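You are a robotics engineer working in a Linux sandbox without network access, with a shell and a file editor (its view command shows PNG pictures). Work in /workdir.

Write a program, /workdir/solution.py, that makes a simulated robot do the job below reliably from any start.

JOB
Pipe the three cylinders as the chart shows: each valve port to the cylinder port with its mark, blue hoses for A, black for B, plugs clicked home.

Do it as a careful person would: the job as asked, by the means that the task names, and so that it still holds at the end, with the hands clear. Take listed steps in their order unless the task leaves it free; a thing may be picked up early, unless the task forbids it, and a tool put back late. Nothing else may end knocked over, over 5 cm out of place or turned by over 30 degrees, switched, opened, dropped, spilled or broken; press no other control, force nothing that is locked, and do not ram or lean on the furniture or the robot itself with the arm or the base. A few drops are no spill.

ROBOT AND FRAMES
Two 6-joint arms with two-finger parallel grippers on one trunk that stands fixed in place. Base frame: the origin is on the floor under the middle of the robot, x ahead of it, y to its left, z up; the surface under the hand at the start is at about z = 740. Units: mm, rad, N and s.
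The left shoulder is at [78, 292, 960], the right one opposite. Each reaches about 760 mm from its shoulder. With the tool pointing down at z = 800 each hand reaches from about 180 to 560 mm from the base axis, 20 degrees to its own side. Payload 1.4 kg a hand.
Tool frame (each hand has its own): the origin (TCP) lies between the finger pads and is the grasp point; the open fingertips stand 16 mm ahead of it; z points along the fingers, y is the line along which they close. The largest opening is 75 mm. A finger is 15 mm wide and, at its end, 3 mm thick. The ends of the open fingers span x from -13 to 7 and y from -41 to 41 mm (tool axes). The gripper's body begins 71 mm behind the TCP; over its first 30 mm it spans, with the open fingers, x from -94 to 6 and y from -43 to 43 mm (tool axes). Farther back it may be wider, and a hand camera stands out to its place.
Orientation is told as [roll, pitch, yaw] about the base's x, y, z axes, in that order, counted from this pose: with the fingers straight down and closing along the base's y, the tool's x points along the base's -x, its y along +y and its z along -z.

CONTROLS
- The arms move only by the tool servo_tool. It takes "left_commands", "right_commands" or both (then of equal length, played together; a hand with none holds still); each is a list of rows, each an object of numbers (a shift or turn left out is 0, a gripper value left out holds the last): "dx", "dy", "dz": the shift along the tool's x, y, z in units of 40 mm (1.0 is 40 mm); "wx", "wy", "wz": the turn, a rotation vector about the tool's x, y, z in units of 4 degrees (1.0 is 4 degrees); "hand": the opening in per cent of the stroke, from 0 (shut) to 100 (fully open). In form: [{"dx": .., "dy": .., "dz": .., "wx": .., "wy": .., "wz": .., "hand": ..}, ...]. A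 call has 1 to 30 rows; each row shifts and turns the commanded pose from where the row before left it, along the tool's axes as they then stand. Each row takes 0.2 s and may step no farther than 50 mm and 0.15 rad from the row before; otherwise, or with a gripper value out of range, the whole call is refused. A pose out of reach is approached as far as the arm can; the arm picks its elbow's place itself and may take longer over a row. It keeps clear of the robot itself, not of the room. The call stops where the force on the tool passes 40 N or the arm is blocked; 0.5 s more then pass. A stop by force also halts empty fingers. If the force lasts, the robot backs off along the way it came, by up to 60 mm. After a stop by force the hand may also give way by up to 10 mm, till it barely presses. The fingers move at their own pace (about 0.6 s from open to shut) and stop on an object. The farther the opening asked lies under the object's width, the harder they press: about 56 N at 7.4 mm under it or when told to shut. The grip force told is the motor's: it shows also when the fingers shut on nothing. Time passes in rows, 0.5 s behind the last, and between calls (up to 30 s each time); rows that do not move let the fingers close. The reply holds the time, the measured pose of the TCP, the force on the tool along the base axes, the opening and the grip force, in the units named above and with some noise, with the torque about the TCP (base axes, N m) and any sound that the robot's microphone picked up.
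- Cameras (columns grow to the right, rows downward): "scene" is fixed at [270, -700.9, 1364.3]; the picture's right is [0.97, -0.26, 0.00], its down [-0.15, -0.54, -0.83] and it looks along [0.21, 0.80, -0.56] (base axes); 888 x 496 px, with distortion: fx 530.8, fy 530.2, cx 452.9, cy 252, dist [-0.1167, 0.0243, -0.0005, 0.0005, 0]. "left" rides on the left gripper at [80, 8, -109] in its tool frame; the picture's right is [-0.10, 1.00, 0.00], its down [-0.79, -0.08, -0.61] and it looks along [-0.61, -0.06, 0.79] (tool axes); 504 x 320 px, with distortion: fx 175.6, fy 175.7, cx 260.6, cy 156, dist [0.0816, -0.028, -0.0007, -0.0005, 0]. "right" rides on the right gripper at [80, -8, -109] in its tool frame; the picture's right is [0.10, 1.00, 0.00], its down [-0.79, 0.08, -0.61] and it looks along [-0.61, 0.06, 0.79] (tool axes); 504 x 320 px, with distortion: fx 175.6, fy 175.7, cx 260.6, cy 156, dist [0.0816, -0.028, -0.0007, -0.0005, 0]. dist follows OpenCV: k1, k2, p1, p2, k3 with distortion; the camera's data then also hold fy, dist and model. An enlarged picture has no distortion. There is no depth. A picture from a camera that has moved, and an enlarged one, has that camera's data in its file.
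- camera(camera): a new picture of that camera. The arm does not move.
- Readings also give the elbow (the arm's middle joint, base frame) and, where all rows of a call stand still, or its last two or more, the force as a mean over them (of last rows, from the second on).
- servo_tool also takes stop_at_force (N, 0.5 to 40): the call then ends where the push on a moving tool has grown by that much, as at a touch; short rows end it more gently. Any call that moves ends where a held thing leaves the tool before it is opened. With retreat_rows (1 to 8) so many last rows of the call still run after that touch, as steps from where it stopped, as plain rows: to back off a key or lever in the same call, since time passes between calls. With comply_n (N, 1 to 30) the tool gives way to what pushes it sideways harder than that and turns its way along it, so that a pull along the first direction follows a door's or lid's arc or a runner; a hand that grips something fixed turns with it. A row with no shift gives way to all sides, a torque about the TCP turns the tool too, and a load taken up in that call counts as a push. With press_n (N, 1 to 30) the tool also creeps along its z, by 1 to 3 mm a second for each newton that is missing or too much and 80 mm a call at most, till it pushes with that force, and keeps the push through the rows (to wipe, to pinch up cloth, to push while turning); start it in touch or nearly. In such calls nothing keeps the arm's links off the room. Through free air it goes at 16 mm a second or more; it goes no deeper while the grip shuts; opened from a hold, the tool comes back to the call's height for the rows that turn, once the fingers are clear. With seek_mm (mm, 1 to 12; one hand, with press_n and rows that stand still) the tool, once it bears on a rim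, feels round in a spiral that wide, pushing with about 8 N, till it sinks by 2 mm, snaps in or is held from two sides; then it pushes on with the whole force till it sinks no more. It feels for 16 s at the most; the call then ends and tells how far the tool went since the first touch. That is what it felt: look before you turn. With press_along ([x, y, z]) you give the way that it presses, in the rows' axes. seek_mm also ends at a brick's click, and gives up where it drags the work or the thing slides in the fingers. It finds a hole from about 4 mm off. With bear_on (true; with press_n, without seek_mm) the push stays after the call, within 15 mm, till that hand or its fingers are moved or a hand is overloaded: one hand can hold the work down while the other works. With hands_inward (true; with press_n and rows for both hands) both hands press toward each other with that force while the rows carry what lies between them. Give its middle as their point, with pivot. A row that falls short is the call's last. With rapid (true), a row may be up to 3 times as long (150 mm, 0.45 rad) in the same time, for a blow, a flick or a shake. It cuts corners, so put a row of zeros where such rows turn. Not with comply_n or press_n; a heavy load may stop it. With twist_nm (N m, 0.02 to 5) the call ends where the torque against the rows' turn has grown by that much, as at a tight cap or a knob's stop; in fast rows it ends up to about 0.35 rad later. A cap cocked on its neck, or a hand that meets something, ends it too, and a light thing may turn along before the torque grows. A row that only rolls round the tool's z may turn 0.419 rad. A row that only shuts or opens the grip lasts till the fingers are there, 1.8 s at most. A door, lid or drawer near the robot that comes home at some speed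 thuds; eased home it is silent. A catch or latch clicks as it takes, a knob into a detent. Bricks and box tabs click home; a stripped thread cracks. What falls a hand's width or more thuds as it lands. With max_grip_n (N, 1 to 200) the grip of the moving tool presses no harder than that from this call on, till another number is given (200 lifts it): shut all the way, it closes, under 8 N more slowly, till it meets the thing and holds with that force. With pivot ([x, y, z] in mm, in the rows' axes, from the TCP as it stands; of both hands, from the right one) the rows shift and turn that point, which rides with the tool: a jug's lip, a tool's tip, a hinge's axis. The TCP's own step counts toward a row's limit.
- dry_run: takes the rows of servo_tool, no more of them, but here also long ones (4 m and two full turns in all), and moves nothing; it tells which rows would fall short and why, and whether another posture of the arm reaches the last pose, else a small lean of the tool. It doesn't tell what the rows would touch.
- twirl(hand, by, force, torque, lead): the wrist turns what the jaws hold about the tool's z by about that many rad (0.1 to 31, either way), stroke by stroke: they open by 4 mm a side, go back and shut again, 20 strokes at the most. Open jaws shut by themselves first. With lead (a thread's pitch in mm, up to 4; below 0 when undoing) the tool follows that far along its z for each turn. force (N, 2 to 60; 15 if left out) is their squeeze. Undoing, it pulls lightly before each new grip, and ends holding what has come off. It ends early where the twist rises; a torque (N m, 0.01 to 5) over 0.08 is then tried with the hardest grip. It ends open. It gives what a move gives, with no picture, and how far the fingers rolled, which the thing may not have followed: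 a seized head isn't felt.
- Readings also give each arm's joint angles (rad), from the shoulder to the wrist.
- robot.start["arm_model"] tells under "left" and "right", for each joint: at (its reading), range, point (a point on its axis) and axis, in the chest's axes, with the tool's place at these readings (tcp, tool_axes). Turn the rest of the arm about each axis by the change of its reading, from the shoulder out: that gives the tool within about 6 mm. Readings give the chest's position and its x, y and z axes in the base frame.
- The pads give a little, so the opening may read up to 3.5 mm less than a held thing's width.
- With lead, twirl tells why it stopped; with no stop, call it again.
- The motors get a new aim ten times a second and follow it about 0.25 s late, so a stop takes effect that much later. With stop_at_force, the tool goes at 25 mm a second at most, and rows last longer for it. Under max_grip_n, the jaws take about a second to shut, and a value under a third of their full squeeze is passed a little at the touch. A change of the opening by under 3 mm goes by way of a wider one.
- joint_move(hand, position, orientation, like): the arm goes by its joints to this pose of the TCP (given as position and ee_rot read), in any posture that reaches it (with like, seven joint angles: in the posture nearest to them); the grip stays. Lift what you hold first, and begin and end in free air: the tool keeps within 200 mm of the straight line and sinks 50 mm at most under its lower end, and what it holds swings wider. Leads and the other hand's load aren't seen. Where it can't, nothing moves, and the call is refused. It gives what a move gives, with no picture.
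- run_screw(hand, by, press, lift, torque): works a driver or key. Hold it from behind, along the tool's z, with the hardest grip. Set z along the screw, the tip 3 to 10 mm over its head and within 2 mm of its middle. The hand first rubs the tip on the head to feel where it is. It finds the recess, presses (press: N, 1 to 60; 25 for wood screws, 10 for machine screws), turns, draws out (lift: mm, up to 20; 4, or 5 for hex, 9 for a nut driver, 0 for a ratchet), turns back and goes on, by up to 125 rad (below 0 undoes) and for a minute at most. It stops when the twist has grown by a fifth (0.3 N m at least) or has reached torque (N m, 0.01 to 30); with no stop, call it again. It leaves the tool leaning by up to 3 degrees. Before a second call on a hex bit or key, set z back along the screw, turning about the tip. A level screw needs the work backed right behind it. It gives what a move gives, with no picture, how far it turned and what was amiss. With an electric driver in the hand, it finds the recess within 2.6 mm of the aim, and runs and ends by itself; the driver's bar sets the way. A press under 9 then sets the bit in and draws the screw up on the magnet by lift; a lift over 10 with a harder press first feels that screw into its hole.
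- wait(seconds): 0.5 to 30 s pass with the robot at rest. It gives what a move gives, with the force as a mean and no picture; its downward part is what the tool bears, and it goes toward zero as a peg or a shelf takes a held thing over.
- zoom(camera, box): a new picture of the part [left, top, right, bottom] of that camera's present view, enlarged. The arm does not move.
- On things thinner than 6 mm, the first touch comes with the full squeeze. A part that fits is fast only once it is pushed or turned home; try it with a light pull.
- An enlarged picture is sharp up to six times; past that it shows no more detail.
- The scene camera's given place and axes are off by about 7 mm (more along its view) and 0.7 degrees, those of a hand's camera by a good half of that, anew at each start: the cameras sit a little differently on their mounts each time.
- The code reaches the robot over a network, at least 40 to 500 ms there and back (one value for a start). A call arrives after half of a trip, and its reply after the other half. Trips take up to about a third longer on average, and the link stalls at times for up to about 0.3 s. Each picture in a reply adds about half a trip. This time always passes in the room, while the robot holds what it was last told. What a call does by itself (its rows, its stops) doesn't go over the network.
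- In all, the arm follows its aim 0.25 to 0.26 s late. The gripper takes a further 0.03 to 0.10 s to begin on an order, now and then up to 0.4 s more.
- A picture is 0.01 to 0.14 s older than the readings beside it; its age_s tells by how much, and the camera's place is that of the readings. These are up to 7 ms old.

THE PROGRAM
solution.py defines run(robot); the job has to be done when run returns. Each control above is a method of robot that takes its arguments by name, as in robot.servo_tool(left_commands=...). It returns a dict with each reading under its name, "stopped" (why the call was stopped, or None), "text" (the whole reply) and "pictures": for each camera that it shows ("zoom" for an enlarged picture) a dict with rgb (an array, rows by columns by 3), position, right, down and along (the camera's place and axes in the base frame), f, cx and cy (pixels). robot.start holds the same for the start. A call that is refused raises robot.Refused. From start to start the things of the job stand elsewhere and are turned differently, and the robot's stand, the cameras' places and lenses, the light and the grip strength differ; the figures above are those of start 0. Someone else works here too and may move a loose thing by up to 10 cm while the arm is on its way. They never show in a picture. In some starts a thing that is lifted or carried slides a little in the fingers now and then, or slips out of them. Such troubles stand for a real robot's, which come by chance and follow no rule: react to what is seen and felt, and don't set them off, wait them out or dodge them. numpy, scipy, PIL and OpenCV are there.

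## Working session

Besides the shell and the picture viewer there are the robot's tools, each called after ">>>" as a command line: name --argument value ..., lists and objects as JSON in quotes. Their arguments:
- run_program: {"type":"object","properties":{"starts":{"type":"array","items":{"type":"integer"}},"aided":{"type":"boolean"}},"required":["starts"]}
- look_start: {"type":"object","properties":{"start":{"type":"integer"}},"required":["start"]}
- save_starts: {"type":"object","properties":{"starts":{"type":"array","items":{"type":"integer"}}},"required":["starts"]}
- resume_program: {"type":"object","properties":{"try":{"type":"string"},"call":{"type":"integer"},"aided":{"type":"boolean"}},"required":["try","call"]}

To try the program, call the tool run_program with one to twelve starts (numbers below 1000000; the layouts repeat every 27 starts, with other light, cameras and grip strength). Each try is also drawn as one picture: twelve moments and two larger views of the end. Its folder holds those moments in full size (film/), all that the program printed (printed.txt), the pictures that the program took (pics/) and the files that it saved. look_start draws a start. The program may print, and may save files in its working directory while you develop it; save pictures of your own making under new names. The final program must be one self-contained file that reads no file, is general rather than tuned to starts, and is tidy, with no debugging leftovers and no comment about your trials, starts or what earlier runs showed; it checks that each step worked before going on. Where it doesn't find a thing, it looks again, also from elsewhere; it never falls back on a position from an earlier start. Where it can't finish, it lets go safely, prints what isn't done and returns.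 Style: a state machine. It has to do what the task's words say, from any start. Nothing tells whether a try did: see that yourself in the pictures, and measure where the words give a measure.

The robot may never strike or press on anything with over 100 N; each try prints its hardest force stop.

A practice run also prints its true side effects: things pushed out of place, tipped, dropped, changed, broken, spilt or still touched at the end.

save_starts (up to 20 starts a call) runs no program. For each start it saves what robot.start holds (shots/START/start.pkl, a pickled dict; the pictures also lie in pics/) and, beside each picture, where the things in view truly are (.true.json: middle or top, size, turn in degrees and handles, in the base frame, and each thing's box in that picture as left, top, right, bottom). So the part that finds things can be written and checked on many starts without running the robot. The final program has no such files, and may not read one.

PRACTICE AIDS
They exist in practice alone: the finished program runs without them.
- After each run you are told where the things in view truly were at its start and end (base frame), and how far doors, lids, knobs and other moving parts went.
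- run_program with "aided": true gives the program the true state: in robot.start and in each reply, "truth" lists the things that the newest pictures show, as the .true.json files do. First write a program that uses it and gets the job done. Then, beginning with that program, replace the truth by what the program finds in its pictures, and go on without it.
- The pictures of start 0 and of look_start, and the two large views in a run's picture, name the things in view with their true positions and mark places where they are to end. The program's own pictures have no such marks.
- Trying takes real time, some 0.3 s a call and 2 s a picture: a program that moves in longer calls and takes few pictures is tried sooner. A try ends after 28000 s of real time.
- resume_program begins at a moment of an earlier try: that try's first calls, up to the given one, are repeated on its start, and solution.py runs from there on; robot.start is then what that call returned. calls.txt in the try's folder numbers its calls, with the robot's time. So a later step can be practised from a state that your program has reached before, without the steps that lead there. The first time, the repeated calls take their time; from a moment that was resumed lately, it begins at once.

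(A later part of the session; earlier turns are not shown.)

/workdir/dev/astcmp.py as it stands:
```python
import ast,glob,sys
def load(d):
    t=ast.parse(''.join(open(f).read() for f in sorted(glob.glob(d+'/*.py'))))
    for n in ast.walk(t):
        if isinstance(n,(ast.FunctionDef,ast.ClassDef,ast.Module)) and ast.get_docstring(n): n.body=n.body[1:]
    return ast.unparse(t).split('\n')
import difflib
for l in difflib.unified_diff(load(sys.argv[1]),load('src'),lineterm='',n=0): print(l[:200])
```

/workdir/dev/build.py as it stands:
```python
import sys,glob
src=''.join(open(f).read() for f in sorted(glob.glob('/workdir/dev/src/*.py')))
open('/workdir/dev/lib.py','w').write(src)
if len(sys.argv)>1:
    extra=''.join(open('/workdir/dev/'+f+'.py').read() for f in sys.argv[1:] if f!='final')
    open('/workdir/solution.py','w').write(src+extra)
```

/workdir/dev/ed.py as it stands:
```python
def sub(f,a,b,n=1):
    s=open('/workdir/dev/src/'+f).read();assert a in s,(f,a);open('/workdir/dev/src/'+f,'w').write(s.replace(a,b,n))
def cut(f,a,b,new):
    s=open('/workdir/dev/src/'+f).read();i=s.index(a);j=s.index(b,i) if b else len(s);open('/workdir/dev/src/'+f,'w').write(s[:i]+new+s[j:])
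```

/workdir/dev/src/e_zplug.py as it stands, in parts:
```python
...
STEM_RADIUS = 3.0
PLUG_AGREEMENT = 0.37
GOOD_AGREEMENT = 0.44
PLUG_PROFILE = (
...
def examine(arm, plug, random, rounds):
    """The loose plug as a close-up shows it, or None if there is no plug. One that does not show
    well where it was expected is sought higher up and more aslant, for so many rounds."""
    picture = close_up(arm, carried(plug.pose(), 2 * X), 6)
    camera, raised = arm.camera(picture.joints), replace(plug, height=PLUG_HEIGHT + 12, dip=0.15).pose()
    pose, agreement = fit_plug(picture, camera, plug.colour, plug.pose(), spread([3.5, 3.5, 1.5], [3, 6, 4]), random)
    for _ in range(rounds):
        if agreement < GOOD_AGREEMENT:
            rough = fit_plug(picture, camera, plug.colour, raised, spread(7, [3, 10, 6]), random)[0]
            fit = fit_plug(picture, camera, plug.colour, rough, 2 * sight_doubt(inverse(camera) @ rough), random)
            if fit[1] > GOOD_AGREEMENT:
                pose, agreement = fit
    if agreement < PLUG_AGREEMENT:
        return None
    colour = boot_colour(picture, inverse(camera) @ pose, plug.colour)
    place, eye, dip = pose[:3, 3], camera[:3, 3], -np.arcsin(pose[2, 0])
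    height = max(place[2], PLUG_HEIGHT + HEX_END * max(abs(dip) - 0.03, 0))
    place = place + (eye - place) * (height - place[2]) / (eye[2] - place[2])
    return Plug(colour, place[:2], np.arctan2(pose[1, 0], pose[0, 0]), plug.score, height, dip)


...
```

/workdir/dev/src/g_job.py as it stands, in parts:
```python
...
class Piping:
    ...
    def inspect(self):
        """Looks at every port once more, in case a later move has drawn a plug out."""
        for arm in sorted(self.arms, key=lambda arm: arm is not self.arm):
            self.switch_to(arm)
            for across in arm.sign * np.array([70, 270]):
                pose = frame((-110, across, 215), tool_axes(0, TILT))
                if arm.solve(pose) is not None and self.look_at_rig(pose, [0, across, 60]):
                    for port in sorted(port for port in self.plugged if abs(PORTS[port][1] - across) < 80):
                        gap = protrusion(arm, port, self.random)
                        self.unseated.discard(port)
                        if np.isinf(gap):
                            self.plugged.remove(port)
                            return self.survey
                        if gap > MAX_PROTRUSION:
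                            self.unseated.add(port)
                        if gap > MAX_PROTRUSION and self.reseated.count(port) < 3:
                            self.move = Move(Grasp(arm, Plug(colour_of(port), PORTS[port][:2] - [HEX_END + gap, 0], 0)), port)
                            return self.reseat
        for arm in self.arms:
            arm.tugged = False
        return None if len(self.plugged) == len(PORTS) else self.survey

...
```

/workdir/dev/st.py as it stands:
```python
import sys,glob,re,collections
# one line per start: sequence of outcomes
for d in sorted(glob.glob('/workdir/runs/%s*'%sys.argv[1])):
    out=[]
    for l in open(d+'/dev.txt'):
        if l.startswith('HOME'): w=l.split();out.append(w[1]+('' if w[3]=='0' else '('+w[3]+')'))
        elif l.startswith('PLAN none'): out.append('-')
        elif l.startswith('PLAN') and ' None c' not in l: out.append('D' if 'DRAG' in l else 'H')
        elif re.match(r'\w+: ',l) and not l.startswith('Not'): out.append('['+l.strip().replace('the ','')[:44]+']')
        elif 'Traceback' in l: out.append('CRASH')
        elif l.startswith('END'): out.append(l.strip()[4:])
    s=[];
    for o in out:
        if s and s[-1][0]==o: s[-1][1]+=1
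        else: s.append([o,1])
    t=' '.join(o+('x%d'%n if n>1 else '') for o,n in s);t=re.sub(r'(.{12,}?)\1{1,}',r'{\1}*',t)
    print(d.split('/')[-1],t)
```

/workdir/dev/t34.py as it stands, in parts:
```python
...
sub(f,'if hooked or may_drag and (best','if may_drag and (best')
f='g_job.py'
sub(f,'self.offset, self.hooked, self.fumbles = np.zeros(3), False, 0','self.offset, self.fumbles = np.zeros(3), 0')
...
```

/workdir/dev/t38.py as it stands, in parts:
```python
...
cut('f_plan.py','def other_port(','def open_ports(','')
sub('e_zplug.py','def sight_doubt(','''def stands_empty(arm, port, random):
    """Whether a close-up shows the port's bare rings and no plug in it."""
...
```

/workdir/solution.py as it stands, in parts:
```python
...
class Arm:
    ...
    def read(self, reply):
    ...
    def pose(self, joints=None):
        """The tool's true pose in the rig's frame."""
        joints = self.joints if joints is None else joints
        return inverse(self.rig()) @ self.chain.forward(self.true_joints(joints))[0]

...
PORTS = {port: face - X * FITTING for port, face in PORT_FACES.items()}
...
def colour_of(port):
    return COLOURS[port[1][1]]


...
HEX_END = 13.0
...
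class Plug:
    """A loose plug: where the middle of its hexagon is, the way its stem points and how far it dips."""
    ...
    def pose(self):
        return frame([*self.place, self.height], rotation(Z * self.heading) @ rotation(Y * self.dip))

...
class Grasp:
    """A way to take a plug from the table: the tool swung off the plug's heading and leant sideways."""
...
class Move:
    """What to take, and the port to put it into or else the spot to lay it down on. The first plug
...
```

```bash
cd /workdir/dev; cat > /tmp/e2.py <<'EOF'
from ed import *
sub('g_job.py',"""                            self.move = Move(Grasp(arm, Plug(colour_of(port), PORTS[port][:2] - [HEX_END + gap, 0], 0)), port)
""","""                            plug = Plug(colour_of(port), PORTS[port][:2] - [HEX_END + gap, 0], 0)
                            self.move = Move(Grasp(arm, plug), port)
""")
sub('e_zplug.py',"PLUG_AGREEMENT = 0.37\n","LIKELY_PLUG = 0.69\nFAINT_AGREEMENT = 0.33\nPLUG_AGREEMENT = 0.37\n")
sub('e_zplug.py',"""    for _ in range(rounds):
        if agreement < GOOD""","""    as_mapped = plug.score > LIKELY_PLUG and np.linalg.norm(pose[:2, 3] - plug.place) < 5
    for _ in range(rounds):
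        if agreement < GOOD""")
sub('e_zplug.py',"""    if agreement < PLUG_AGREEMENT:
        return None
    colour""","""    if agreement < (FAINT_AGREEMENT if as_mapped else PLUG_AGREEMENT):
        return None
    colour""")
EOF
PYTHONPATH=. python3 /tmp/e2.py; python3 astcmp.py src_bak12; python3 build.py hooks; python3 -c "import ast;ast.parse(open('/workdir/solution.py').read())"; cd /workdir; python3 -c "import solution"; cp solution.py dev/sol043.py; df -h /workdir | tail -1
```

```text
--- 
+++ 
@@ -846,0 +847,2 @@
+LIKELY_PLUG = 0.69
+FAINT_AGREEMENT = 0.33
@@ -933,0 +936 @@
+    as_mapped = plug.score > LIKELY_PLUG and np.linalg.norm(pose[:2, 3] - plug.place) < 5
@@ -940 +943 @@
-    if agreement < PLUG_AGREEMENT:
+    if agreement < (FAINT_AGREEMENT if as_mapped else PLUG_AGREEMENT):
@@ -1657 +1660,2 @@
-                            self.move = Move(Grasp(arm, Plug(colour_of(port), PORTS[port][:2] - [HEX_END + gap, 0], 0)), port)
+                            plug = Plug(colour_of(port), PORTS[port][:2] - [HEX_END + gap, 0], 0)
+                            self.move = Move(Grasp(arm, plug), port)
/dev/vda        252G  8.7G   73G  11% /
```

>>> run_program --starts '[75,76,77,78,79,80,81,82,83,84]'

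```text
start 75: the program ran to its end; ended at 1300 s after 765 calls; force stops 0; side effects: none; picture: runs/043_start75/film.png
truly, at the start (base frame, mm): blue air hose middle [252.0, -175.0, 743.0]; blue hose plug middle [255.0, 53.0, 748.0], turned -1.0 degrees; blue hose plug middle [249.0, -404.0, 748.0], turned 179.0 degrees; black air hose middle [306.0, -23.0, 743.0]; black hose plug middle [311.0, 206.0, 748.0], turned -1.0 degrees; black hose plug middle [301.0, -251.0, 748.0], turned 179.0 degrees; blue air hose middle [329.0, -221.0, 743.0]; blue hose plug middle [336.0, 7.0, 748.0], turned 1.0 degrees; blue hose plug middle [318.0, -450.0, 748.0], turned 177.0 degrees; black air hose middle [374.0, -117.0, 743.0]; black hose plug middle [388.0, 111.0, 748.0], turned -4.0 degrees; black hose plug middle [362.0, -345.0, 748.0], turned 176.0 degrees; blue air hose middle [383.0, -191.0, 744.0]; blue hose plug middle [366.0, 37.0, 748.0], turned 9.0 degrees; blue hose plug middle [387.0, -420.0, 748.0], turned -180.0 degrees; black air hose middle [435.0, -110.0, 743.0]
truly, at the end (base frame, mm): blue air hose middle [330.0, -278.0, 764.0]; blue hose plug middle [445.0, -350.0, 790.0], turned -90.0 degrees; blue hose plug middle [445.0, -207.0, 790.0], turned -90.0 degrees; black air hose middle [353.0, 50.0, 762.0]; black hose plug middle [445.0, -93.0, 790.0], turned -90.0 degrees; black hose plug middle [445.0, 195.0, 790.0], turned -90.0 degrees; blue air hose middle [366.0, -84.0, 791.0]; blue hose plug middle [495.0, -78.0, 868.0], turned -89.0 degrees; blue hose plug middle [445.0, -131.0, 790.0], turned -90.0 degrees; black air hose middle [363.0, -220.0, 796.0]; black hose plug middle [445.0, -169.0, 790.0], turned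 -90.0 degrees; black hose plug middle [495.0, -222.0, 868.0], turned -91.0 degrees; blue air hose middle [382.0, -14.0, 764.0]; blue hose plug middle [445.0, 50.0, 790.0], turned 90.0 degrees; blue hose plug middle [445.0, -55.0, 790.0], turned -90.0 degrees; black air hose middle [344.0, -361.0, 765.0]
12 plugged

start 76: the program ran to its end; ended at 1464 s after 803 calls; force stops 1, the hardest at 40 N; side effects: none; picture: runs/043_start76/film.png
truly, at the start (base frame, mm): blue air hose middle [254.0, -144.0, 743.0]; blue hose plug middle [262.0, 84.0, 748.0], turned -2.0 degrees; blue hose plug middle [246.0, -373.0, 748.0], turned 178.0 degrees; black air hose middle [294.0, -61.0, 743.0]; black hose plug middle [288.0, 167.0, 748.0], turned 1.0 degrees; black hose plug middle [299.0, -290.0, 748.0], turned -179.0 degrees; blue air hose middle [342.0, -124.0, 743.0]; blue hose plug middle [331.0, 104.0, 748.0], turned 1.0 degrees; blue hose plug middle [354.0, -352.0, 748.0], turned -177.0 degrees; black air hose middle [384.0, 30.0, 743.0]; black hose plug middle [407.0, 258.0, 748.0], turned -6.0 degrees; black hose plug middle [361.0, -197.0, 748.0], turned 174.0 degrees; blue air hose middle [388.0, -151.0, 744.0]; blue hose plug middle [341.0, 68.0, 755.0], turned 29.0 degrees; blue hose plug middle [395.0, -379.0, 748.0], turned -178.0 degrees; black air hose middle [423.0, -70.0, 743.0]
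truly, at the end (base frame, mm): blue air hose middle [334.0, 62.0, 767.0]; blue hose plug middle [445.0, 100.0, 790.0], turned -90.0 degrees; blue hose plug middle [445.0, -5.0, 790.0], turned -90.0 degrees; black air hose middle [363.0, -167.0, 795.0]; black hose plug middle [445.0, -119.0, 790.0], turned -90.0 degrees; black hose plug middle [495.0, -172.0, 868.0], turned -90.0 degrees; blue air hose middle [364.0, -45.0, 794.0]; blue hose plug middle [445.0, -81.0, 790.0], turned -69.0 degrees; blue hose plug middle [495.0, -28.0, 868.0], turned -91.0 degrees; black air hose middle [342.0, -318.0, 766.0]; black hose plug middle [445.0, -445.0, 790.0], turned -91.0 degrees; black hose plug middle [445.0, -195.0, 790.0], turned -90.0 degrees; blue air hose middle [338.0, -248.0, 763.0]; blue hose plug middle [445.0, -300.0, 790.0], turned -90.0 degrees; blue hose plug middle [445.0, -157.0, 790.0], turned -90.0 degrees; black air hose middle [352.0, 99.0, 763.0]
12 plugged

start 77: the program ran to its end; ended at 1309 s after 769 calls; force stops 1, the hardest at 40 N; side effects: none; picture: runs/043_start77/film.png
truly, at the start (base frame, mm): blue air hose middle [271.0, -53.0, 743.0]; blue hose plug middle [263.0, 176.0, 748.0], turned 2.0 degrees; blue hose plug middle [280.0, -281.0, 748.0], turned -178.0 degrees; black air hose middle [292.0, 51.0, 743.0]; black hose plug middle [287.0, 279.0, 748.0], turned 1.0 degrees; black hose plug middle [296.0, -178.0, 748.0], turned -179.0 degrees; blue air hose middle [339.0, -47.0, 743.0]; blue hose plug middle [333.0, 181.0, 748.0], turned 2.0 degrees; blue hose plug middle [350.0, -274.0, 748.0], turned -169.0 degrees; black air hose middle [357.0, 22.0, 743.0]; black hose plug middle [350.0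, 250.0, 748.0], turned 0.0 degrees; black hose plug middle [392.0, -202.0, 748.0], turned -162.0 degrees; blue air hose middle [408.0, -85.0, 744.0]; blue hose plug middle [433.0, 140.0, 748.0], turned -16.0 degrees; blue hose plug middle [414.0, -313.0, 748.0], turned -179.0 degrees; black air hose middle [409.0, 0.0, 743.0]
truly, at the end (base frame, mm): blue air hose middle [328.0, 151.0, 765.0]; blue hose plug middle [445.0, 95.0, 790.0], turned -90.0 degrees; blue hose plug middle [445.0, 200.0, 790.0], turned -90.0 degrees; black air hose middle [347.0, -195.0, 779.0]; black hose plug middle [445.0, -344.0, 790.0], turned -92.0 degrees; black hose plug middle [445.0, -95.0, 790.0], turned -90.0 degrees; blue air hose middle [362.0, 56.0, 800.0]; blue hose plug middle [495.0, 72.0, 868.0], turned -92.0 degrees; blue hose plug middle [445.0, 19.0, 790.0], turned -97.0 degrees; black air hose middle [358.0, -58.0, 798.0]; black hose plug middle [445.0, -19.0, 790.0], turned -90.0 degrees; black hose plug middle [495.0, -72.0, 868.0], turned -90.0 degrees; blue air hose middle [340.0, -104.0, 777.0]; blue hose plug middle [446.0, -200.0, 790.0], turned -90.0 degrees; blue hose plug middle [445.0, -57.0, 790.0], turned -90.0 degrees; black air hose middle [353.0, 198.0, 763.0]
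12 plugged

start 78: the program ran to its end; ended at 1887 s after 1519 calls; force stops 0; side effects: pp black hose1 a on the floor; pp black hose1 b on the floor; picture: runs/043_start78/film.png
truly, at the start (base frame, mm): blue air hose middle [273.0, -105.0, 743.0]; blue hose plug middle [267.0, 123.0, 748.0], turned 2.0 degrees; blue hose plug middle [280.0, -334.0, 748.0], turned -178.0 degrees; black air hose middle [320.0, -9.0, 743.0]; black hose plug middle [328.0, 219.0, 748.0], turned -2.0 degrees; black hose plug middle [311.0, -238.0, 748.0], turned 178.0 degrees; blue air hose middle [332.0, -134.0, 744.0]; blue hose plug middle [312.0, 93.0, 748.0], turned 5.0 degrees; blue hose plug middle [346.0, -362.0, 748.0], turned -177.0 degrees; black air hose middle [443.0, 85.0, 743.0]; black hose plug middle [443.0, 314.0, 748.0], turned 0.0 degrees; black hose plug middle [443.0, -143.0, 748.0], turned -180.0 degrees; blue air hose middle [411.0, -109.0, 744.0]; blue hose plug middle [398.0, 118.0, 748.0], turned 1.0 degrees; blue hose plug middle [409.0, -337.0, 748.0], turned -178.0 degrees; black air hose middle [399.0, -33.0, 743.0]
truly, at the end (base frame, mm): blue air hose middle [363.0, 21.0, 797.0]; blue hose plug middle [495.0, 22.0, 868.0], turned -90.0 degrees; blue hose plug middle [445.0, -31.0, 790.0], turned -90.0 degrees; black hose plug middle [196.0, 417.0, 8.0], turned -39.0 degrees; blue air hose middle [328.0, 100.0, 765.0]; blue hose plug middle [445.0, 45.0, 790.0], turned -90.0 degrees; blue hose plug middle [445.0, 150.0, 790.0], turned -90.0 degrees; black air hose middle [352.0, 150.0, 763.0]; black hose plug middle [445.0, 7.0, 790.0], turned -90.0 degrees; black hose plug middle [445.0, 295.0, 790.0], turned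 -90.0 degrees; blue air hose middle [348.0, -225.0, 769.0]; blue hose plug middle [445.0, -250.0, 790.0], turned -89.0 degrees; blue hose plug middle [445.0, -107.0, 790.0], turned -89.0 degrees; black air hose middle [345.0, -264.0, 764.0]; black hose plug middle [446.0, -395.0, 790.0], turned -90.0 degrees; black hose plug middle [446.0, -145.0, 790.0], turned -90.0 degrees
10 plugged

start 79: the program ran to its end; ended at 1100 s after 662 calls; force stops 0; side effects: none; picture: runs/043_start79/film.png
truly, at the start (base frame, mm): blue air hose middle [304.0, -76.0, 743.0]; blue hose plug middle [293.0, 151.0, 748.0], turned 8.0 degrees; blue hose plug middle [293.0, -304.0, 748.0], turned 175.0 degrees; black air hose middle [340.0, 37.0, 744.0]; black hose plug middle [371.0, 260.0, 748.0], turned 4.0 degrees; black hose plug middle [341.0, -186.0, 748.0], turned -165.0 degrees; blue air hose middle [347.0, 7.0, 743.0]; blue hose plug middle [326.0, 234.0, 748.0], turned 1.0 degrees; blue hose plug middle [365.0, -221.0, 748.0], turned -175.0 degrees; black air hose middle [408.0, 55.0, 743.0]; black hose plug middle [412.0, 284.0, 748.0], turned -1.0 degrees; black hose plug middle [402.0, -173.0, 748.0], turned 179.0 degrees; blue air hose middle [442.0, -36.0, 743.0]; blue hose plug middle [447.0, 192.0, 748.0], turned -1.0 degrees; blue hose plug middle [438.0, -265.0, 748.0], turned 179.0 degrees; black air hose middle [473.0, 82.0, 743.0]
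truly, at the end (base frame, mm): blue air hose middle [380.0, -127.0, 764.0]; blue hose plug middle [495.0, -200.0, 790.0], turned -90.0 degrees; blue hose plug middle [495.0, -57.0, 790.0], turned -90.0 degrees; black air hose middle [411.0, -67.0, 799.0]; black hose plug middle [545.0, -72.0, 868.0], turned -90.0 degrees; black hose plug middle [495.0, -19.0, 790.0], turned -90.0 degrees; blue air hose middle [412.0, 71.0, 799.0]; blue hose plug middle [495.0, 19.0, 790.0], turned -90.0 degrees; blue hose plug middle [545.0, 72.0, 868.0], turned -90.0 degrees; black air hose middle [393.0, -218.0, 763.0]; black hose plug middle [495.0, -345.0, 790.0], turned -90.0 degrees; black hose plug middle [495.0, -95.0, 790.0], turned -90.0 degrees; blue air hose middle [381.0, 136.0, 765.0]; blue hose plug middle [495.0, 95.0, 790.0], turned -90.0 degrees; blue hose plug middle [495.0, 200.0, 790.0], turned -91.0 degrees; black air hose middle [398.0, 200.0, 775.0]
12 plugged

start 80: the program ran to its end; ended at 1381 s after 866 calls; force stops 1, the hardest at 40 N; side effects: none; picture: runs/043_start80/film.png
truly, at the start (base frame, mm): blue air hose middle [307.0, -197.0, 743.0]; blue hose plug middle [309.0, 32.0, 748.0], turned 0.0 degrees; blue hose plug middle [306.0, -425.0, 748.0], turned 180.0 degrees; black air hose middle [335.0, -41.0, 743.0]; black hose plug middle [328.0, 187.0, 748.0], turned 2.0 degrees; black hose plug middle [341.0, -270.0, 748.0], turned -178.0 degrees; blue air hose middle [376.0, -176.0, 743.0]; blue hose plug middle [373.0, 52.0, 748.0], turned 1.0 degrees; blue hose plug middle [380.0, -405.0, 748.0], turned -179.0 degrees; black air hose middle [408.0, 20.0, 743.0]; black hose plug middle [398.0, 248.0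, 748.0], turned 2.0 degrees; black hose plug middle [418.0, -209.0, 748.0], turned -178.0 degrees; blue air hose middle [425.0, -167.0, 743.0]; blue hose plug middle [426.0, 61.0, 748.0], turned -4.0 degrees; blue hose plug middle [425.0, -395.0, 748.0], turned 177.0 degrees; black air hose middle [478.0, -93.0, 743.0]
truly, at the end (base frame, mm): blue air hose middle [472.0, 45.0, 850.0]; blue hose plug middle [495.0, -5.0, 790.0], turned -90.0 degrees; blue hose plug middle [495.0, 100.0, 790.0], turned -90.0 degrees; black air hose middle [411.0, -158.0, 793.0]; black hose plug middle [496.0, -119.0, 790.0], turned -90.0 degrees; black hose plug middle [546.0, -172.0, 868.0], turned -90.0 degrees; blue air hose middle [415.0, -48.0, 790.0]; blue hose plug middle [496.0, -81.0, 790.0], turned -90.0 degrees; blue hose plug middle [545.0, -28.0, 868.0], turned 87.0 degrees; black air hose middle [398.0, -301.0, 766.0]; black hose plug middle [496.0, -444.0, 790.0], turned -91.0 degrees; black hose plug middle [496.0, -195.0, 790.0], turned -90.0 degrees; blue air hose middle [392.0, -250.0, 763.0]; blue hose plug middle [496.0, -300.0, 790.0], turned -90.0 degrees; blue hose plug middle [496.0, -157.0, 790.0], turned -90.0 degrees; black air hose middle [466.0, 78.0, 842.0]
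12 plugged

start 81: the program ran to its end; ended at 1191 s after 715 calls; force stops 0; side effects: none; picture: runs/043_start81/film.png
truly, at the start (base frame, mm): blue air hose middle [307.0, 34.0, 743.0]; blue hose plug middle [315.0, 262.0, 748.0], turned -2.0 degrees; blue hose plug middle [299.0, -195.0, 748.0], turned 178.0 degrees; black air hose middle [342.0, 159.0, 743.0]; black hose plug middle [354.0, 386.0, 748.0], turned 0.0 degrees; black hose plug middle [287.0, -59.0, 748.0], turned 155.0 degrees; blue air hose middle [361.0, 1.0, 743.0]; blue hose plug middle [374.0, 229.0, 748.0], turned -4.0 degrees; blue hose plug middle [345.0, -227.0, 748.0], turned 176.0 degrees; black air hose middle [420.0, 103.0, 743.0]; black hose plug middle [434.0, 331.0, 748.0], turned -4.0 degrees; black hose plug middle [406.0, -125.0, 748.0], turned 176.0 degrees; blue air hose middle [430.0, -23.0, 743.0]; blue hose plug middle [443.0, 205.0, 748.0], turned -3.0 degrees; blue hose plug middle [417.0, -251.0, 748.0], turned 177.0 degrees; black air hose middle [470.0, 66.0, 743.0]
truly, at the end (base frame, mm): blue air hose middle [411.0, 120.0, 799.0]; blue hose plug middle [495.0, 69.0, 790.0], turned -90.0 degrees; blue hose plug middle [545.0, 122.0, 868.0], turned -90.0 degrees; black air hose middle [428.0, 34.0, 792.0]; black hose plug middle [495.0, 31.0, 790.0], turned -90.0 degrees; black hose plug middle [545.0, -22.0, 868.0], turned -89.0 degrees; blue air hose middle [381.0, 188.0, 764.0]; blue hose plug middle [495.0, 145.0, 790.0], turned -90.0 degrees; blue hose plug middle [495.0, 250.0, 790.0], turned -90.0 degrees; black air hose middle [398.0, 250.0, 773.0]; black hose plug middle [495.0, 107.0, 790.0], turned -90.0 degrees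; black hose plug middle [495.0, 395.0, 790.0], turned -89.0 degrees; blue air hose middle [379.0, -75.0, 765.0]; blue hose plug middle [495.0, -150.0, 790.0], turned -90.0 degrees; blue hose plug middle [495.0, -7.0, 790.0], turned -90.0 degrees; black air hose middle [394.0, -170.0, 764.0]
12 plugged

start 82: the program ran to its end; ended at 1139 s after 614 calls; force stops 0; side effects: pp black hose1 b is still touched; picture: runs/043_start82/film.png
truly, at the start (base frame, mm): blue air hose middle [255.0, -138.0, 743.0]; blue hose plug middle [257.0, 90.0, 748.0], turned -1.0 degrees; blue hose plug middle [253.0, -367.0, 748.0], turned 179.0 degrees; black air hose middle [286.0, 19.0, 743.0]; black hose plug middle [274.0, 248.0, 748.0], turned 3.0 degrees; black hose plug middle [298.0, -209.0, 748.0], turned -177.0 degrees; blue air hose middle [346.0, -244.0, 743.0]; blue hose plug middle [336.0, -16.0, 748.0], turned 3.0 degrees; blue hose plug middle [358.0, -472.0, 748.0], turned -177.0 degrees; black air hose middle [369.0, -47.0, 743.0]; black hose plug middle [380.0, 181.0, 748.0], turned -3.0 degrees; black hose plug middle [359.0, -275.0, 748.0], turned 179.0 degrees; blue air hose middle [438.0, -198.0, 743.0]; blue hose plug middle [440.0, 30.0, 748.0], turned 0.0 degrees; blue hose plug middle [437.0, -427.0, 748.0], turned 180.0 degrees; black air hose middle [421.0, -83.0, 743.0]
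truly, at the end (base frame, mm): blue air hose middle [249.0, -139.0, 743.0]; blue hose plug middle [256.0, 90.0, 748.0], turned -3.0 degrees; blue hose plug middle [253.0, -367.0, 748.0], turned -179.0 degrees; black air hose middle [259.0, -312.0, 806.0]; black hose plug middle [294.0, -469.0, 748.0], turned -177.0 degrees; black hose plug middle [313.0, -307.0, 949.0], turned -50.0 degrees; blue air hose middle [345.0, -262.0, 763.0]; blue hose plug middle [446.0, -300.0, 790.0], turned -89.0 degrees; blue hose plug middle [446.0, -157.0, 790.0], turned -90.0 degrees; black air hose middle [343.0, -317.0, 764.0]; black hose plug middle [446.0, -445.0, 790.0], turned -90.0 degrees; black hose plug middle [446.0, -195.0, 790.0], turned -90.0 degrees; blue air hose middle [330.0, 34.0, 765.0]; blue hose plug middle [445.0, -5.0, 790.0], turned -90.0 degrees; blue hose plug middle [445.0, 100.0, 790.0], turned -90.0 degrees; black air hose middle [354.0, 102.0, 763.0]
8 plugged

start 83: the program ran to its end; ended at 1156 s after 739 calls; force stops 0; side effects: none; picture: runs/043_start83/film.png
truly, at the start (base frame, mm): blue air hose middle [276.0, -170.0, 743.0]; blue hose plug middle [261.0, 58.0, 748.0], turned 4.0 degrees; blue hose plug middle [290.0, -398.0, 748.0], turned -176.0 degrees; black air hose middle [292.0, -39.0, 743.0]; black hose plug middle [286.0, 190.0, 748.0], turned 1.0 degrees; black hose plug middle [297.0, -267.0, 748.0], turned -179.0 degrees; blue air hose middle [344.0, -187.0, 743.0]; blue hose plug middle [335.0, 42.0, 748.0], turned 2.0 degrees; blue hose plug middle [353.0, -415.0, 748.0], turned -178.0 degrees; black air hose middle [371.0, -27.0, 743.0]; black hose plug middle [374.0, 202.0, 748.0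], turned -1.0 degrees; black hose plug middle [369.0, -255.0, 748.0], turned 179.0 degrees; blue air hose middle [391.0, -176.0, 743.0]; blue hose plug middle [391.0, 53.0, 748.0], turned 0.0 degrees; blue hose plug middle [392.0, -404.0, 748.0], turned -180.0 degrees; black air hose middle [423.0, -17.0, 743.0]
truly, at the end (base frame, mm): blue air hose middle [363.0, -31.0, 796.0]; blue hose plug middle [445.0, -81.0, 790.0], turned -90.0 degrees; blue hose plug middle [495.0, -28.0, 868.0], turned -90.0 degrees; black air hose middle [360.0, -167.0, 800.0]; black hose plug middle [446.0, -119.0, 790.0], turned -90.0 degrees; black hose plug middle [496.0, -172.0, 868.0], turned -90.0 degrees; blue air hose middle [328.0, 52.0, 765.0]; blue hose plug middle [445.0, -5.0, 790.0], turned -90.0 degrees; blue hose plug middle [445.0, 100.0, 790.0], turned -90.0 degrees; black air hose middle [353.0, 101.0, 763.0]; black hose plug middle [445.0, -43.0, 790.0], turned -90.0 degrees; black hose plug middle [445.0, 245.0, 790.0], turned -90.0 degrees; blue air hose middle [329.0, -224.0, 765.0]; blue hose plug middle [446.0, -300.0, 790.0], turned -90.0 degrees; blue hose plug middle [446.0, -157.0, 790.0], turned -90.0 degrees; black air hose middle [344.0, -320.0, 764.0]
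12 plugged

start 84: the program ran to its end; ended at 1312 s after 859 calls; force stops 4, the hardest at 40 N; side effects: none; picture: runs/043_start84/film.png
truly, at the start (base frame, mm): blue air hose middle [242.0, -48.0, 743.0]; blue hose plug middle [244.0, 181.0, 748.0], turned 0.0 degrees; blue hose plug middle [240.0, -276.0, 748.0], turned 180.0 degrees; black air hose middle [299.0, -5.0, 744.0]; black hose plug middle [332.0, 208.0, 748.0], turned -28.0 degrees; black hose plug middle [378.0, -207.0, 749.0], turned -140.0 degrees; blue air hose middle [320.0, -92.0, 743.0]; blue hose plug middle [335.0, 132.0, 748.0], turned 11.0 degrees; blue hose plug middle [295.0, -316.0, 748.0], turned -174.0 degrees; black air hose middle [396.0, 62.0, 743.0]; black hose plug middle [430.0, 288.0, 748.0], turned -9.0 degrees; black hose plug middle [361.0, -164.0, 748.0], turned 172.0 degrees; blue air hose middle [426.0, -160.0, 743.0]; blue hose plug middle [443.0, 67.0, 748.0], turned -6.0 degrees; blue hose plug middle [412.0, -389.0, 748.0], turned 176.0 degrees; black air hose middle [425.0, -22.0, 743.0]
truly, at the end (base frame, mm): blue air hose middle [334.0, 122.0, 765.0]; blue hose plug middle [445.0, 45.0, 790.0], turned -90.0 degrees; blue hose plug middle [445.0, 150.0, 790.0], turned -90.0 degrees; black air hose middle [341.0, -267.0, 768.0]; black hose plug middle [446.0, -395.0, 790.0], turned -91.0 degrees; black hose plug middle [446.0, -145.0, 790.0], turned -90.0 degrees; blue air hose middle [364.0, 21.0, 793.0]; blue hose plug middle [445.0, -31.0, 790.0], turned -90.0 degrees; blue hose plug middle [495.0, 22.0, 868.0], turned -91.0 degrees; black air hose middle [364.0, -131.0, 800.0]; black hose plug middle [446.0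, -69.0, 790.0], turned -90.0 degrees; black hose plug middle [496.0, -122.0, 868.0], turned -90.0 degrees; blue air hose middle [332.0, -179.0, 762.0]; blue hose plug middle [446.0, -250.0, 790.0], turned -90.0 degrees; blue hose plug middle [446.0, -107.0, 790.0], turned -90.0 degrees; black air hose middle [352.0, 150.0, 763.0]
12 plugged
```

```bash
cd /workdir/dev; python3 st.py 043 | cut -c1-900; echo; grep -v "^   loc\|^   fit\|^   steer" ../runs/043_start82/dev.txt | tail -60 | cut -c1-220
```

```text
043_start75 v3B c3B v3A c3A v1B(1) c1B D{ H [pick: there is no room to take plug]}* H v1A c1A v2B c2B v2A c2A(1) calls 765 real 2731
043_start76 v3A c3A v3B c3B v1B c1B H v1A(1) c1A v2B c2B D [hoist: a place is out of left arm's reach] v2A c2A calls 803 real 2731
043_start77 v3A c3A v3B c3B v1B(1) c1B H v1A c1A v2B c2B H v2A c2A(2) calls 769 real 2637
043_start78 v3A c3A [hoist: right arm did not get there: held bac] v3B c3B Hx2 v1B c1B H v1A c1A v2A c2A{ -x5 [survey: no plug can be taken]}* calls 1519 real 3866
043_start79 v1A c1A v1B c1B H v3B c3B v3A c3A v2A c2A v2B c2B calls 662 real 2200
043_start80 v3A c3A v3B c3B H v1B c1B H v1A c1A v2B c2B D H v2A [enter: left arm did not get there: held back] c2A calls 866 real 2754
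043_start81 v3B c3B v3A c3A v1A c1A v1B c1B H v2B(1) c2B v2A c2A calls 715 real 2412
043_start82 v3A c3A v3B c3B(1) v1B(3) c1B H v1A c1A [hoist: right arm did not get there: held bac]x3 [lay_down: right arm did not get there: out o] [lay_down: it found no way there; nothing mov]x2{ [survey: it found no way there; nothing moved] [lay_down: it found no way there; nothing mov]x3}* [finish: it found no way there; nothing moved] calls 603 real 2232
043_start83 v3B c3B(1) v3A c3A H v1B c1B H v1A c1A v2B c2B v2A c2A calls 739 real 2369
043_start84 v3A [pick: there is no room to take plug]x2 D c3A v3B c3B H v1B c1B [pick: there is no room to take plug] H [pick: left arm did not get there: out of rea] v1A c1A H v2B c2B v2A c2A calls 859 real 2592

PLAN 1s right bla(-171,-107,-88|0.75) sw 12 ln -12 t 30 gc 5.0 -> v2B None c 20 land bla(-170,-384,-90|0.00) pic 291
   links blu(-212,190,86|0.97)-blu(-215,-267,-91|0.94):40 bla(-195,349,92|0.92)-bla(-171,-107,-88|0.75):40
pick call 506 pic 293
   gap 14.1
   ! 522 servo_tool stopped in row 4 (right hand): the arm was blocked; the commanded pose is n []
   ! 523 servo_tool stopped in row 4 (right hand): the arm was blocked; the commanded pose is n []
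   ! 524 servo_tool stopped in row 30 (right hand): the arm was blocked; the commanded pose is  []
   ! 528 servo_tool stopped in row 30 (right hand): the arm was blocked; the commanded pose is  []
hoist: the right arm did not get there: held back
recover call 529 pic 295
   count 4 unseen 0 0
PLAN 1s right bla(-166,-385,-81|0.82) sw 0 ln 0 t 30 gc 0.0 -> v2B None c 15 land bla(-170,-384,-90|0.00) pic 304
   links blu(-213,189,87|0.98)-blu(-215,-267,-90|0.94):40 bla(-102,-23,-13|0.88)-bla(-166,-385,-81|0.82):40
pick call 546 pic 306
   gap 15.9
   ! 559 servo_tool stopped in row 4 (right hand): the arm was blocked; the commanded pose is n []
   ! 560 servo_tool stopped in row 29 (right hand): the arm was blocked; the commanded pose is  []
   ! 562 servo_tool stopped in row 30 (right hand): the arm was blocked; the commanded pose is  []
   ! 563 servo_tool stopped in row 30 (right hand): the arm was blocked; the commanded pose is  []
hoist: the right arm did not get there: held back
recover call 564 pic 308
   count 4 unseen 0 0
PLAN 1s right bla(-190,-385,-88|0.80) sw 0 ln 0 t 30 gc 0.0 -> v2B None c 16 land bla(-170,-384,-90|0.00) pic 317
   links blu(-212,190,87|0.97)-blu(-214,-267,-90|0.92):40 bla(-110,-362,-81|0.81)-bla(-190,-385,-88|0.80):40
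pick call 581 pic 319
   gap 15.9
   ! 595 servo_tool stopped in row 4 (right hand): the arm was blocked; the commanded pose is n []
   ! 596 servo_tool stopped in row 4 (right hand): the arm was blocked; the commanded pose is n []
   ! 597 servo_tool stopped in row 27 (right hand): the arm was blocked; the commanded pose is  []
   ! 599 servo_tool stopped in row 30 (right hand): the arm was blocked; the commanded pose is  []
   ! 600 servo_tool stopped in row 30 (right hand): the arm was blocked; the commanded pose is  []
hoist: the right arm did not get there: held back
recover call 601 pic 321
   ! 603 servo_tool None ["right hand out of reach, approached as far as the arm can: row 10 (row 10: the arm would meet the robot's body; short by 4.0 mm and 0.017 rad)"]
lay_down: the right arm did not get there: out of reach
recover call 603 pic 321
lay_down: it found no way there; nothing moved
recover call 603 pic 321
lay_down: it found no way there; nothing moved
recover call 603 pic 321
survey: it found no way there; nothing moved
recover call 603 pic 321
lay_down: it found no way there; nothing moved
recover call 603 pic 321
lay_down: it found no way there; nothing moved
recover call 603 pic 321
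lay_down: it found no way there; nothing moved
recover call 603 pic 321
survey: it found no way there; nothing moved
recover call 603 pic 321
lay_down: it found no way there; nothing moved
recover call 603 pic 321
lay_down: it found no way there; nothing moved
recover call 603 pic 321
lay_down: it found no way there; nothing moved
recover call 603 pic 321
finish: it found no way there; nothing moved
Not done: no plug is home in valve 2A, valve 2B, cylinder 2A, cylinder 2B
CPU {'calibrate': 7, 'survey': 7, 'count': 9, 'plan': 38, 'pick': 9, 'hoist': 2, 'align': 6, 'enter': 9, 'press': 0, 'release': 0, 'confirm': 5, 'back_out': 0, 'lay_down': 0, 'recover': 0}
END calls 603 real 2232
```

```bash
cd /workdir/dev; cat src/b_arm.py
```

```text
# ---------------------------------------------------------------- arms

JOINTS = [0, 1, 3, 4, 5, 6]
STIFFNESS = np.array([80.0, 80.0, 80.0, 10.0, 10.0, 10.0])
FRICTION_LAG = np.radians([0.45, 1.05, 0.9, 0.85, 0.6, 0.6])
MAX_DROOP = np.radians([2.5, 2.5, 2.5, 7, 7, 3])
MAX_SHORTFALL = 32.0
READY_POSTURE = np.array([0.0, 0.6, 1.6, 0.5, np.pi / 2, 0.0])
JOINT_MARGIN = np.array([[0.1, 0.1, 0.7, 0.1, 0.15, 0.07], [0.1, 0.1, 0.25, 0.1, 0.15, 0.07]])
STROKE = 75.0
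OFFSETS, SAG, MOUNT = slice(4, 10), slice(10, 16), slice(16, 22)


class Chain:
    """An arm's kinematics in the base frame, as its readings tell them."""

    def __init__(self, model, chest):
        self.zero = np.array(model['at'])[JOINTS]
        self.low, self.high = np.array(model['range'])[JOINTS].T
        self.points = np.array(model['point'])[JOINTS] + chest
        self.axes = unit(np.array(model['axis'])[JOINTS])
        axes = Rotation.from_matrix(np.array(model['tool_axes']).T).as_matrix()
        self.tool = frame(np.array(model['tcp']) + chest, axes)
        self.ready = self.forward(READY_POSTURE)
        self.start_levers = self.jacobian(self.zero)[1][:3]

    def forward(self, joints):
        """The tool's pose, with each joint's axis and a point on it."""
        turn, shift, axes, points = np.eye(3), np.zeros(3), [], []
        for axis, point, angle in zip(self.axes, self.points, joints - self.zero):
            axes.append(turn @ axis)
            points.append(turn @ point + shift)
            turn = turn @ rotation(axis * angle)
            shift = points[-1] - turn @ point
        return frame(shift, turn) @ self.tool, np.array(axes), np.array(points)

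    def jacobian(self, joints, point=None):
        pose, axes, points = self.forward(joints)
        point = pose[:3, 3] if point is None else point
        return pose, np.vstack([np.cross(axes, point - points).T, axes.T])

    def weight_torques(self, joints):
        """Roughly the torque (N m) that the arm's weight puts on each joint."""
        pose, axes, points = self.forward(joints)
        centres = np.array([(points[1] + points[2]) / 2, (points[2] + points[3]) / 2,
                            (points[3] + points[4]) / 2, points[4], carried(pose, [-44, 0, -100])])
        borne = np.triu(np.ones((6, 6)))[:, 1:] * [1.2, 1.0, 0.45, 0.4, 0.7]
        levers = borne @ centres - borne.sum(1)[:, None] * points
        return (np.cross(levers, -Z) * axes).sum(1) * 9.81e-3

    def seed(self, goal):
        """Joint angles that face the goal, as a start for the inverse kinematics."""
        pose, axes, points = self.ready
        wrist, ready_wrist = (carried(p, [0, 0, -170]) - points[0] for p in (goal, pose))
        swing = np.arctan2(wrist[1], wrist[0]) - np.arctan2(ready_wrist[1], ready_wrist[0])
        roll = np.arctan2(goal[1, 1], goal[0, 1]) - np.arctan2(pose[1, 1], pose[0, 1]) - swing
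        joints = READY_POSTURE.copy()
        joints[0] += wrapped(swing) * np.sign(axes[0, 2])
        joints[5] += wrapped(roll) * np.sign(axes[5, 2])
        return joints

    def backward(self, goal, joints):
        """The joint angles near the given ones that reach the goal, or None."""
        scale = np.array([1, 1, 1, 200, 200, 200.0])
        for _ in range(30):
            pose, jacobian = self.jacobian(joints)
            error, jacobian = twist_between(pose, goal) * scale, jacobian * scale[:, None]
            if np.linalg.norm(error) < 0.02:
                return joints
            step = np.linalg.solve(jacobian.T @ jacobian + 25 * np.eye(6), jacobian.T @ error)
            joints = joints + step * min(1.0, 0.4 / np.abs(step).max())
        return None

    def allows(self, joints, margin):
        return np.all(np.array([joints - self.low, self.high - joints]) > margin)


class Arm:
    """One arm: where it truly is, by the calibration, and moves that allow for its soft joints."""

    def __init__(self, robot, side):
        self.robot, self.side, self.calibration = robot, side, Calibration()
        self.sign = 1 if side == 'left' else -1
        self.correction, self.sounds, self.hindrance = np.eye(4), '', None
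        self.towing, self.tugged = False, False
        self.chain = Chain(robot.start['arm_model'][side], np.array(robot.start['chest position']))
        self.read(robot.start)
        self.aim, self.aim_known = self.reading, False
        self.lag, self.droop = FRICTION_LAG.copy(), np.zeros(6)
        self.mount = inverse(self.reading) @ camera_pose(robot.start['pictures'][side])

    def read(self, reply):
        axes = Rotation.from_euler('xyz', reply[self.side + '_ee_rot']).as_matrix() @ TOOL_DOWN
        self.reading = frame(reply[self.side + '_position'], axes)
        self.angles = reply[self.side + '_joint angles']
        self.joints = self.joints_at(self.reading)
        self.opening = reply[self.side + '_finger_gap']
        heard = str(reply.get('heard', ''))
        self.sounds += heard
        self.tugged |= 'pop' in heard

    def joints_at(self, reading):
        told = np.array(self.angles)[JOINTS]
        joints = self.chain.backward(reading, told)
        return told if joints is None else joints

    def true_joints(self, joints):
        values = self.calibration.values
        return joints + values[OFFSETS] + values[SAG] * self.chain.weight_torques(joints)

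    def rig(self):
        """The rig's pose in the frame of this arm's kinematics, corrected by the last look from nearby."""
        values = self.calibration.values
        return level_frame(values[:3] + self.chain.start_levers @ values[OFFSETS], values[3]) @ self.correction

    def pose(self, joints=None):
        """The tool's true pose in the rig's frame."""
        joints = self.joints if joints is None else joints
        return inverse(self.rig()) @ self.chain.forward(self.true_joints(joints))[0]

    def true_mount(self):
        return twist_frame(self.calibration.values[MOUNT], np.zeros(3)) @ self.mount

    def camera(self, joints=None):
        return self.pose(joints) @ self.true_mount()

    def solve(self, pose, near=None, margin=JOINT_MARGIN):
        """The joint readings at which the tool truly has this pose, or None if out of reach."""
        goal = self.rig() @ pose
        true = self.chain.backward(goal, self.chain.seed(goal) if near is None else near)
        if true is None:
            return None
        joints = 2 * true - self.true_joints(true)
        joints = joints + true - self.true_joints(joints)
        return joints if self.chain.allows(joints, margin) else None

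    def play(self, aims, opening=None):
        """Sends the motors through these joint angles. False if the robot stopped on the way."""
        rows = []
        for joints in aims:
            pose = self.chain.forward(np.clip(joints, self.chain.low + 0.01, self.chain.high - 0.01))[0]
            shift = pose[:3, 3] - self.aim[:3, 3]
            turn = rotation_vector(self.aim[:3, :3].T @ pose[:3, :3])
            count = int(max(np.linalg.norm(shift) / 48, np.linalg.norm(turn) / 0.145)) + 1
            for k in range(count):
                axes = self.aim[:3, :3] @ rotation(turn * k / count)
                values = np.r_[shift @ axes / 40, np.degrees(turn) / 4] / count
                rows.append(dict(zip(('dx', 'dy', 'dz', 'wx', 'wy', 'wz'), values.tolist())))
            self.aim = pose
        if opening is not None:
            rows[0]['hand'] = 100 * opening / STROKE
        return self.send(rows)

    def send(self, rows):
        for first in range(0, len(rows), 30):
            reply = self.robot.servo_tool(**{self.side + '_commands': rows[first:first + 30]})
            self.read(reply)
            if reply['stopped'] or 'out of reach' in reply['text']:
                self.aim, self.aim_known, self.hindrance = self.reading, False, reply['stopped'] or 'out of reach'
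                return False
        return True

    def take_up_aim(self):
        """In free air: makes the commanded pose a known one again, as after a stop."""
        if not self.aim_known:
            aim = self.reading
            turn = Rotation.from_matrix(aim[:3, :3] @ TOOL_DOWN).as_euler('xyz')
            self.read(self.robot.joint_move(hand=self.side, position=aim[:3, 3].tolist(),
                                            orientation=turn.tolist(), like=list(self.angles)))
            self.aim, self.aim_known = aim, True

    def path(self, poses, step):
        """Joint angles along straight legs through the poses, slowing down at the end."""
        path = [self.joints]
        for goal in poses:
            first, last = path[-1], self.solve(goal, margin=0.03)
            if last is None:
                raise Trouble(f'a place is out of the {self.side} arm\'s reach')
            start = self.pose(first)
            twist = twist_between(start, goal)
            count = int(max(np.linalg.norm(twist[:3]) / step, np.linalg.norm(twist[3:]) / 0.12,
                            np.abs(last - first).max() / 0.14)) + 1
            shares = np.arange(1, count + 1) / count
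            if goal is poses[-1] and np.linalg.norm(twist[:3]) / count > 10:
                shares = np.r_[shares[:-1], 1 - 0.45 / count, 1 - 0.15 / count, 1]
            leg = [first]
            for share in shares[:-1]:
                between = twist_frame(twist * share, start[:3, 3]) @ start
                leg.append(self.solve(between, leg[-1], margin=0.03))
                if leg[-1] is None:
                    break
            if leg[-1] is None or np.abs(leg[-1] - last).max() > 0.4:
                leg = [first] + [first + (last - first) * share for share in shares[:-1]]
            path += leg[1:] + [last]

    def move(self, *poses, step=35.0, opening=None, learn=True):
        """Goes through the poses, each joint led by as much as friction holds it back. With a hose
        in tow it goes a short way at a time. False if the arm is held back, or stopped for more than trailing."""
        path = self.path(poses, min(step, 18) if self.towing else step)
        earlier = path[np.maximum(np.arange(1, len(path)) - 2, 0)]
        steps = np.diff(path, axis=0)
        ways = np.clip((steps + 0.3 * (path[1:] - earlier)) / np.radians(0.1), -1, 1)
        ways = np.vstack([0.8 * ways[0], ways, ways[-1]])
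        path = np.vstack([path, path[-1]])
        for part in np.array_split(np.arange(len(path)), max(len(path) // 4, 1) if self.towing and step > 10 else 1):
            played = self.play(path[part] + self.droop + self.lag * ways[part], opening)
            if not played and 'blocked;' not in self.hindrance:
                return False
            if np.linalg.norm((self.pose() - self.pose(path[part[-1]]))[:3, 3]) > MAX_SHORTFALL:
                self.ease()
                self.hindrance = 'held back'
                return False
        if learn and self.aim_known:
            way = ways[-1] * (np.abs(ways[-1]) == 1)
            miss = (path[-1] - self.joints) * np.abs(way)
            self.droop = np.clip(self.droop + 0.6 * miss, -MAX_DROOP, MAX_DROOP)
            self.lag = np.clip(self.lag + 0.17 * np.clip(miss, -0.015, 0.015) * way,
                               0.5 * FRICTION_LAG, 1.7 * FRICTION_LAG)
        return True

    def push(self, pose, direction, forces, opening=None):
        """Holds the pose while it pushes along the direction with each of the forces (N) in turn."""
        joints = self.solve(pose, self.joints, margin=0.0)
        if joints is None:
            raise Trouble(f'the {self.side} arm is at a joint limit')
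        jacobian = self.chain.jacobian(joints)[1]
        torques = jacobian[:3].T @ (self.rig()[:3, :3] @ direction) / 1000
        ways = np.clip(np.linalg.solve(jacobian, np.r_[direction, 0, 0, 0]) / 5e-4, -1, 1)
        return self.play([joints + self.droop + self.lag * ways * np.sign(force) + torques * force / STIFFNESS
                          for force in forces], opening)

    def thrust(self, pose, force):
        """Pushes towards the ports, up to this force, and eases off again within the same call."""
        self.push(pose, X, [*range(6, force, 2), *[force] * 6, force / 2, 6, 2])

    def ease(self):
        """Lets the joints rest where they are."""
        self.droop = np.clip(self.droop, -FRICTION_LAG / 2, FRICTION_LAG / 2)
        self.play([self.joints + self.droop])

    def set_fingers(self, opening):
        self.send([{'hand': 100 * opening / STROKE}, {'dx': 0.0}])
```

```bash
cd /workdir/dev; sed -n '516,530p;592,604p' ../runs/043_start82/calls.txt | cut -c1-260; grep -v "^   loc\|^   fit\|^   steer\|^   push\|^   tip" ../runs/043_start78/dev.txt | grep -n -B14 -A12 "^hoist:" | cut -c1-260
```

```text
516 921.8 s servo_tool
517 923.6 s servo_tool
518 925.2 s servo_tool
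519 926.8 s servo_tool
520 928.4 s servo_tool
521 930.0 s servo_tool
522 932.2 s servo_tool
523 934.3 s servo_tool
524 941.6 s servo_tool
525 948.1 s servo_tool
526 954.9 s servo_tool
527 957.9 s servo_tool
528 965.4 s servo_tool
529 966.4 s servo_tool
530 967.5 s joint_move
592 1095.5 s servo_tool
593 1097.1 s servo_tool
594 1098.7 s servo_tool
595 1100.8 s servo_tool
596 1103.0 s servo_tool
597 1109.7 s servo_tool
598 1116.0 s servo_tool
599 1123.3 s servo_tool
600 1130.7 s servo_tool
601 1131.7 s servo_tool
602 1132.8 s joint_move
603 1135.6 s servo_tool
12-PLAN 0s right blu(-106,-417,-87|0.85) sw 0 ln 0 t 30 gc 0.0 -> c3A None c 0  pic 85
13-   links blu(-203,172,91|0.98)-blu(-188,-286,-89|0.91):110 blu(-157,140,96|0.91)-blu(-124,-315,-88|0.86):110 blu(-106,-417,-87|0.85)-v3A:123 bla(-104,-210,-94|0.79)-bla(-31,242,88|0.77):54 bla(-27,364,90|0.77)-bla(-29,-92,-91|0.68):37 bla(-142,268,89|0.88)-
14-pick call 109 pic 87
15-   gap 15.9
16-align call 116 pic 89
17-enter call 125 pic 94
18-   extra 136 {'heard': 'snap'}
19-HOME c3A tries 0 n 2
20-   out c3A -2.0
21-   count 9 unseen 0 1
22-PLAN 3s right bla(-103,-209,-93|0.81) sw 0 ln 0 t 30 gc 0.0 -> v3B None c 46 land bla(-105,-460,-90|0.00) pic 122
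23-   links blu(-202,172,91|0.98)-blu(-188,-285,-88|0.92):110 blu(-156,140,96|0.91)-blu(-123,-316,-88|0.90):110 bla(-103,-209,-93|0.81)-bla(-30,242,89|0.75):54 bla(-26,363,90|0.72)-bla(-27,-94,-90|0.69):37 bla(-141,268,88|0.87)-?:0
24-pick call 154 pic 124
25-   gap 15.7
26:hoist: the right arm did not get there: held back
27-recover call 164 pic 126
28-   out v3A -0.3
29-   out c3A -0.5
30-   count 8 unseen 0 2
31-PLAN 2s right bla(-118,-357,-94|0.75) sw 0 ln 0 t 30 gc 1.3 -> v3B None c 48 land bla(-105,-460,-90|0.00) pic 173
32-   links blu(-200,173,91|0.97)-blu(-189,-287,-89|0.90):110 blu(-156,141,97|0.91)-blu(-124,-313,-88|0.77):110 bla(-140,269,88|0.88)-bla(-172,-184,-95|0.67):52 bla(-118,-357,-94|0.75)-?:0 bla(-25,360,89|0.74)-?:0
33-pick call 206 pic 175
34-   gap 16.1
35-align call 225 pic 177
36-enter call 233 pic 182
37-   extra 240 {'heard': 'snap'}
38-HOME v3B tries 0 n 3
```

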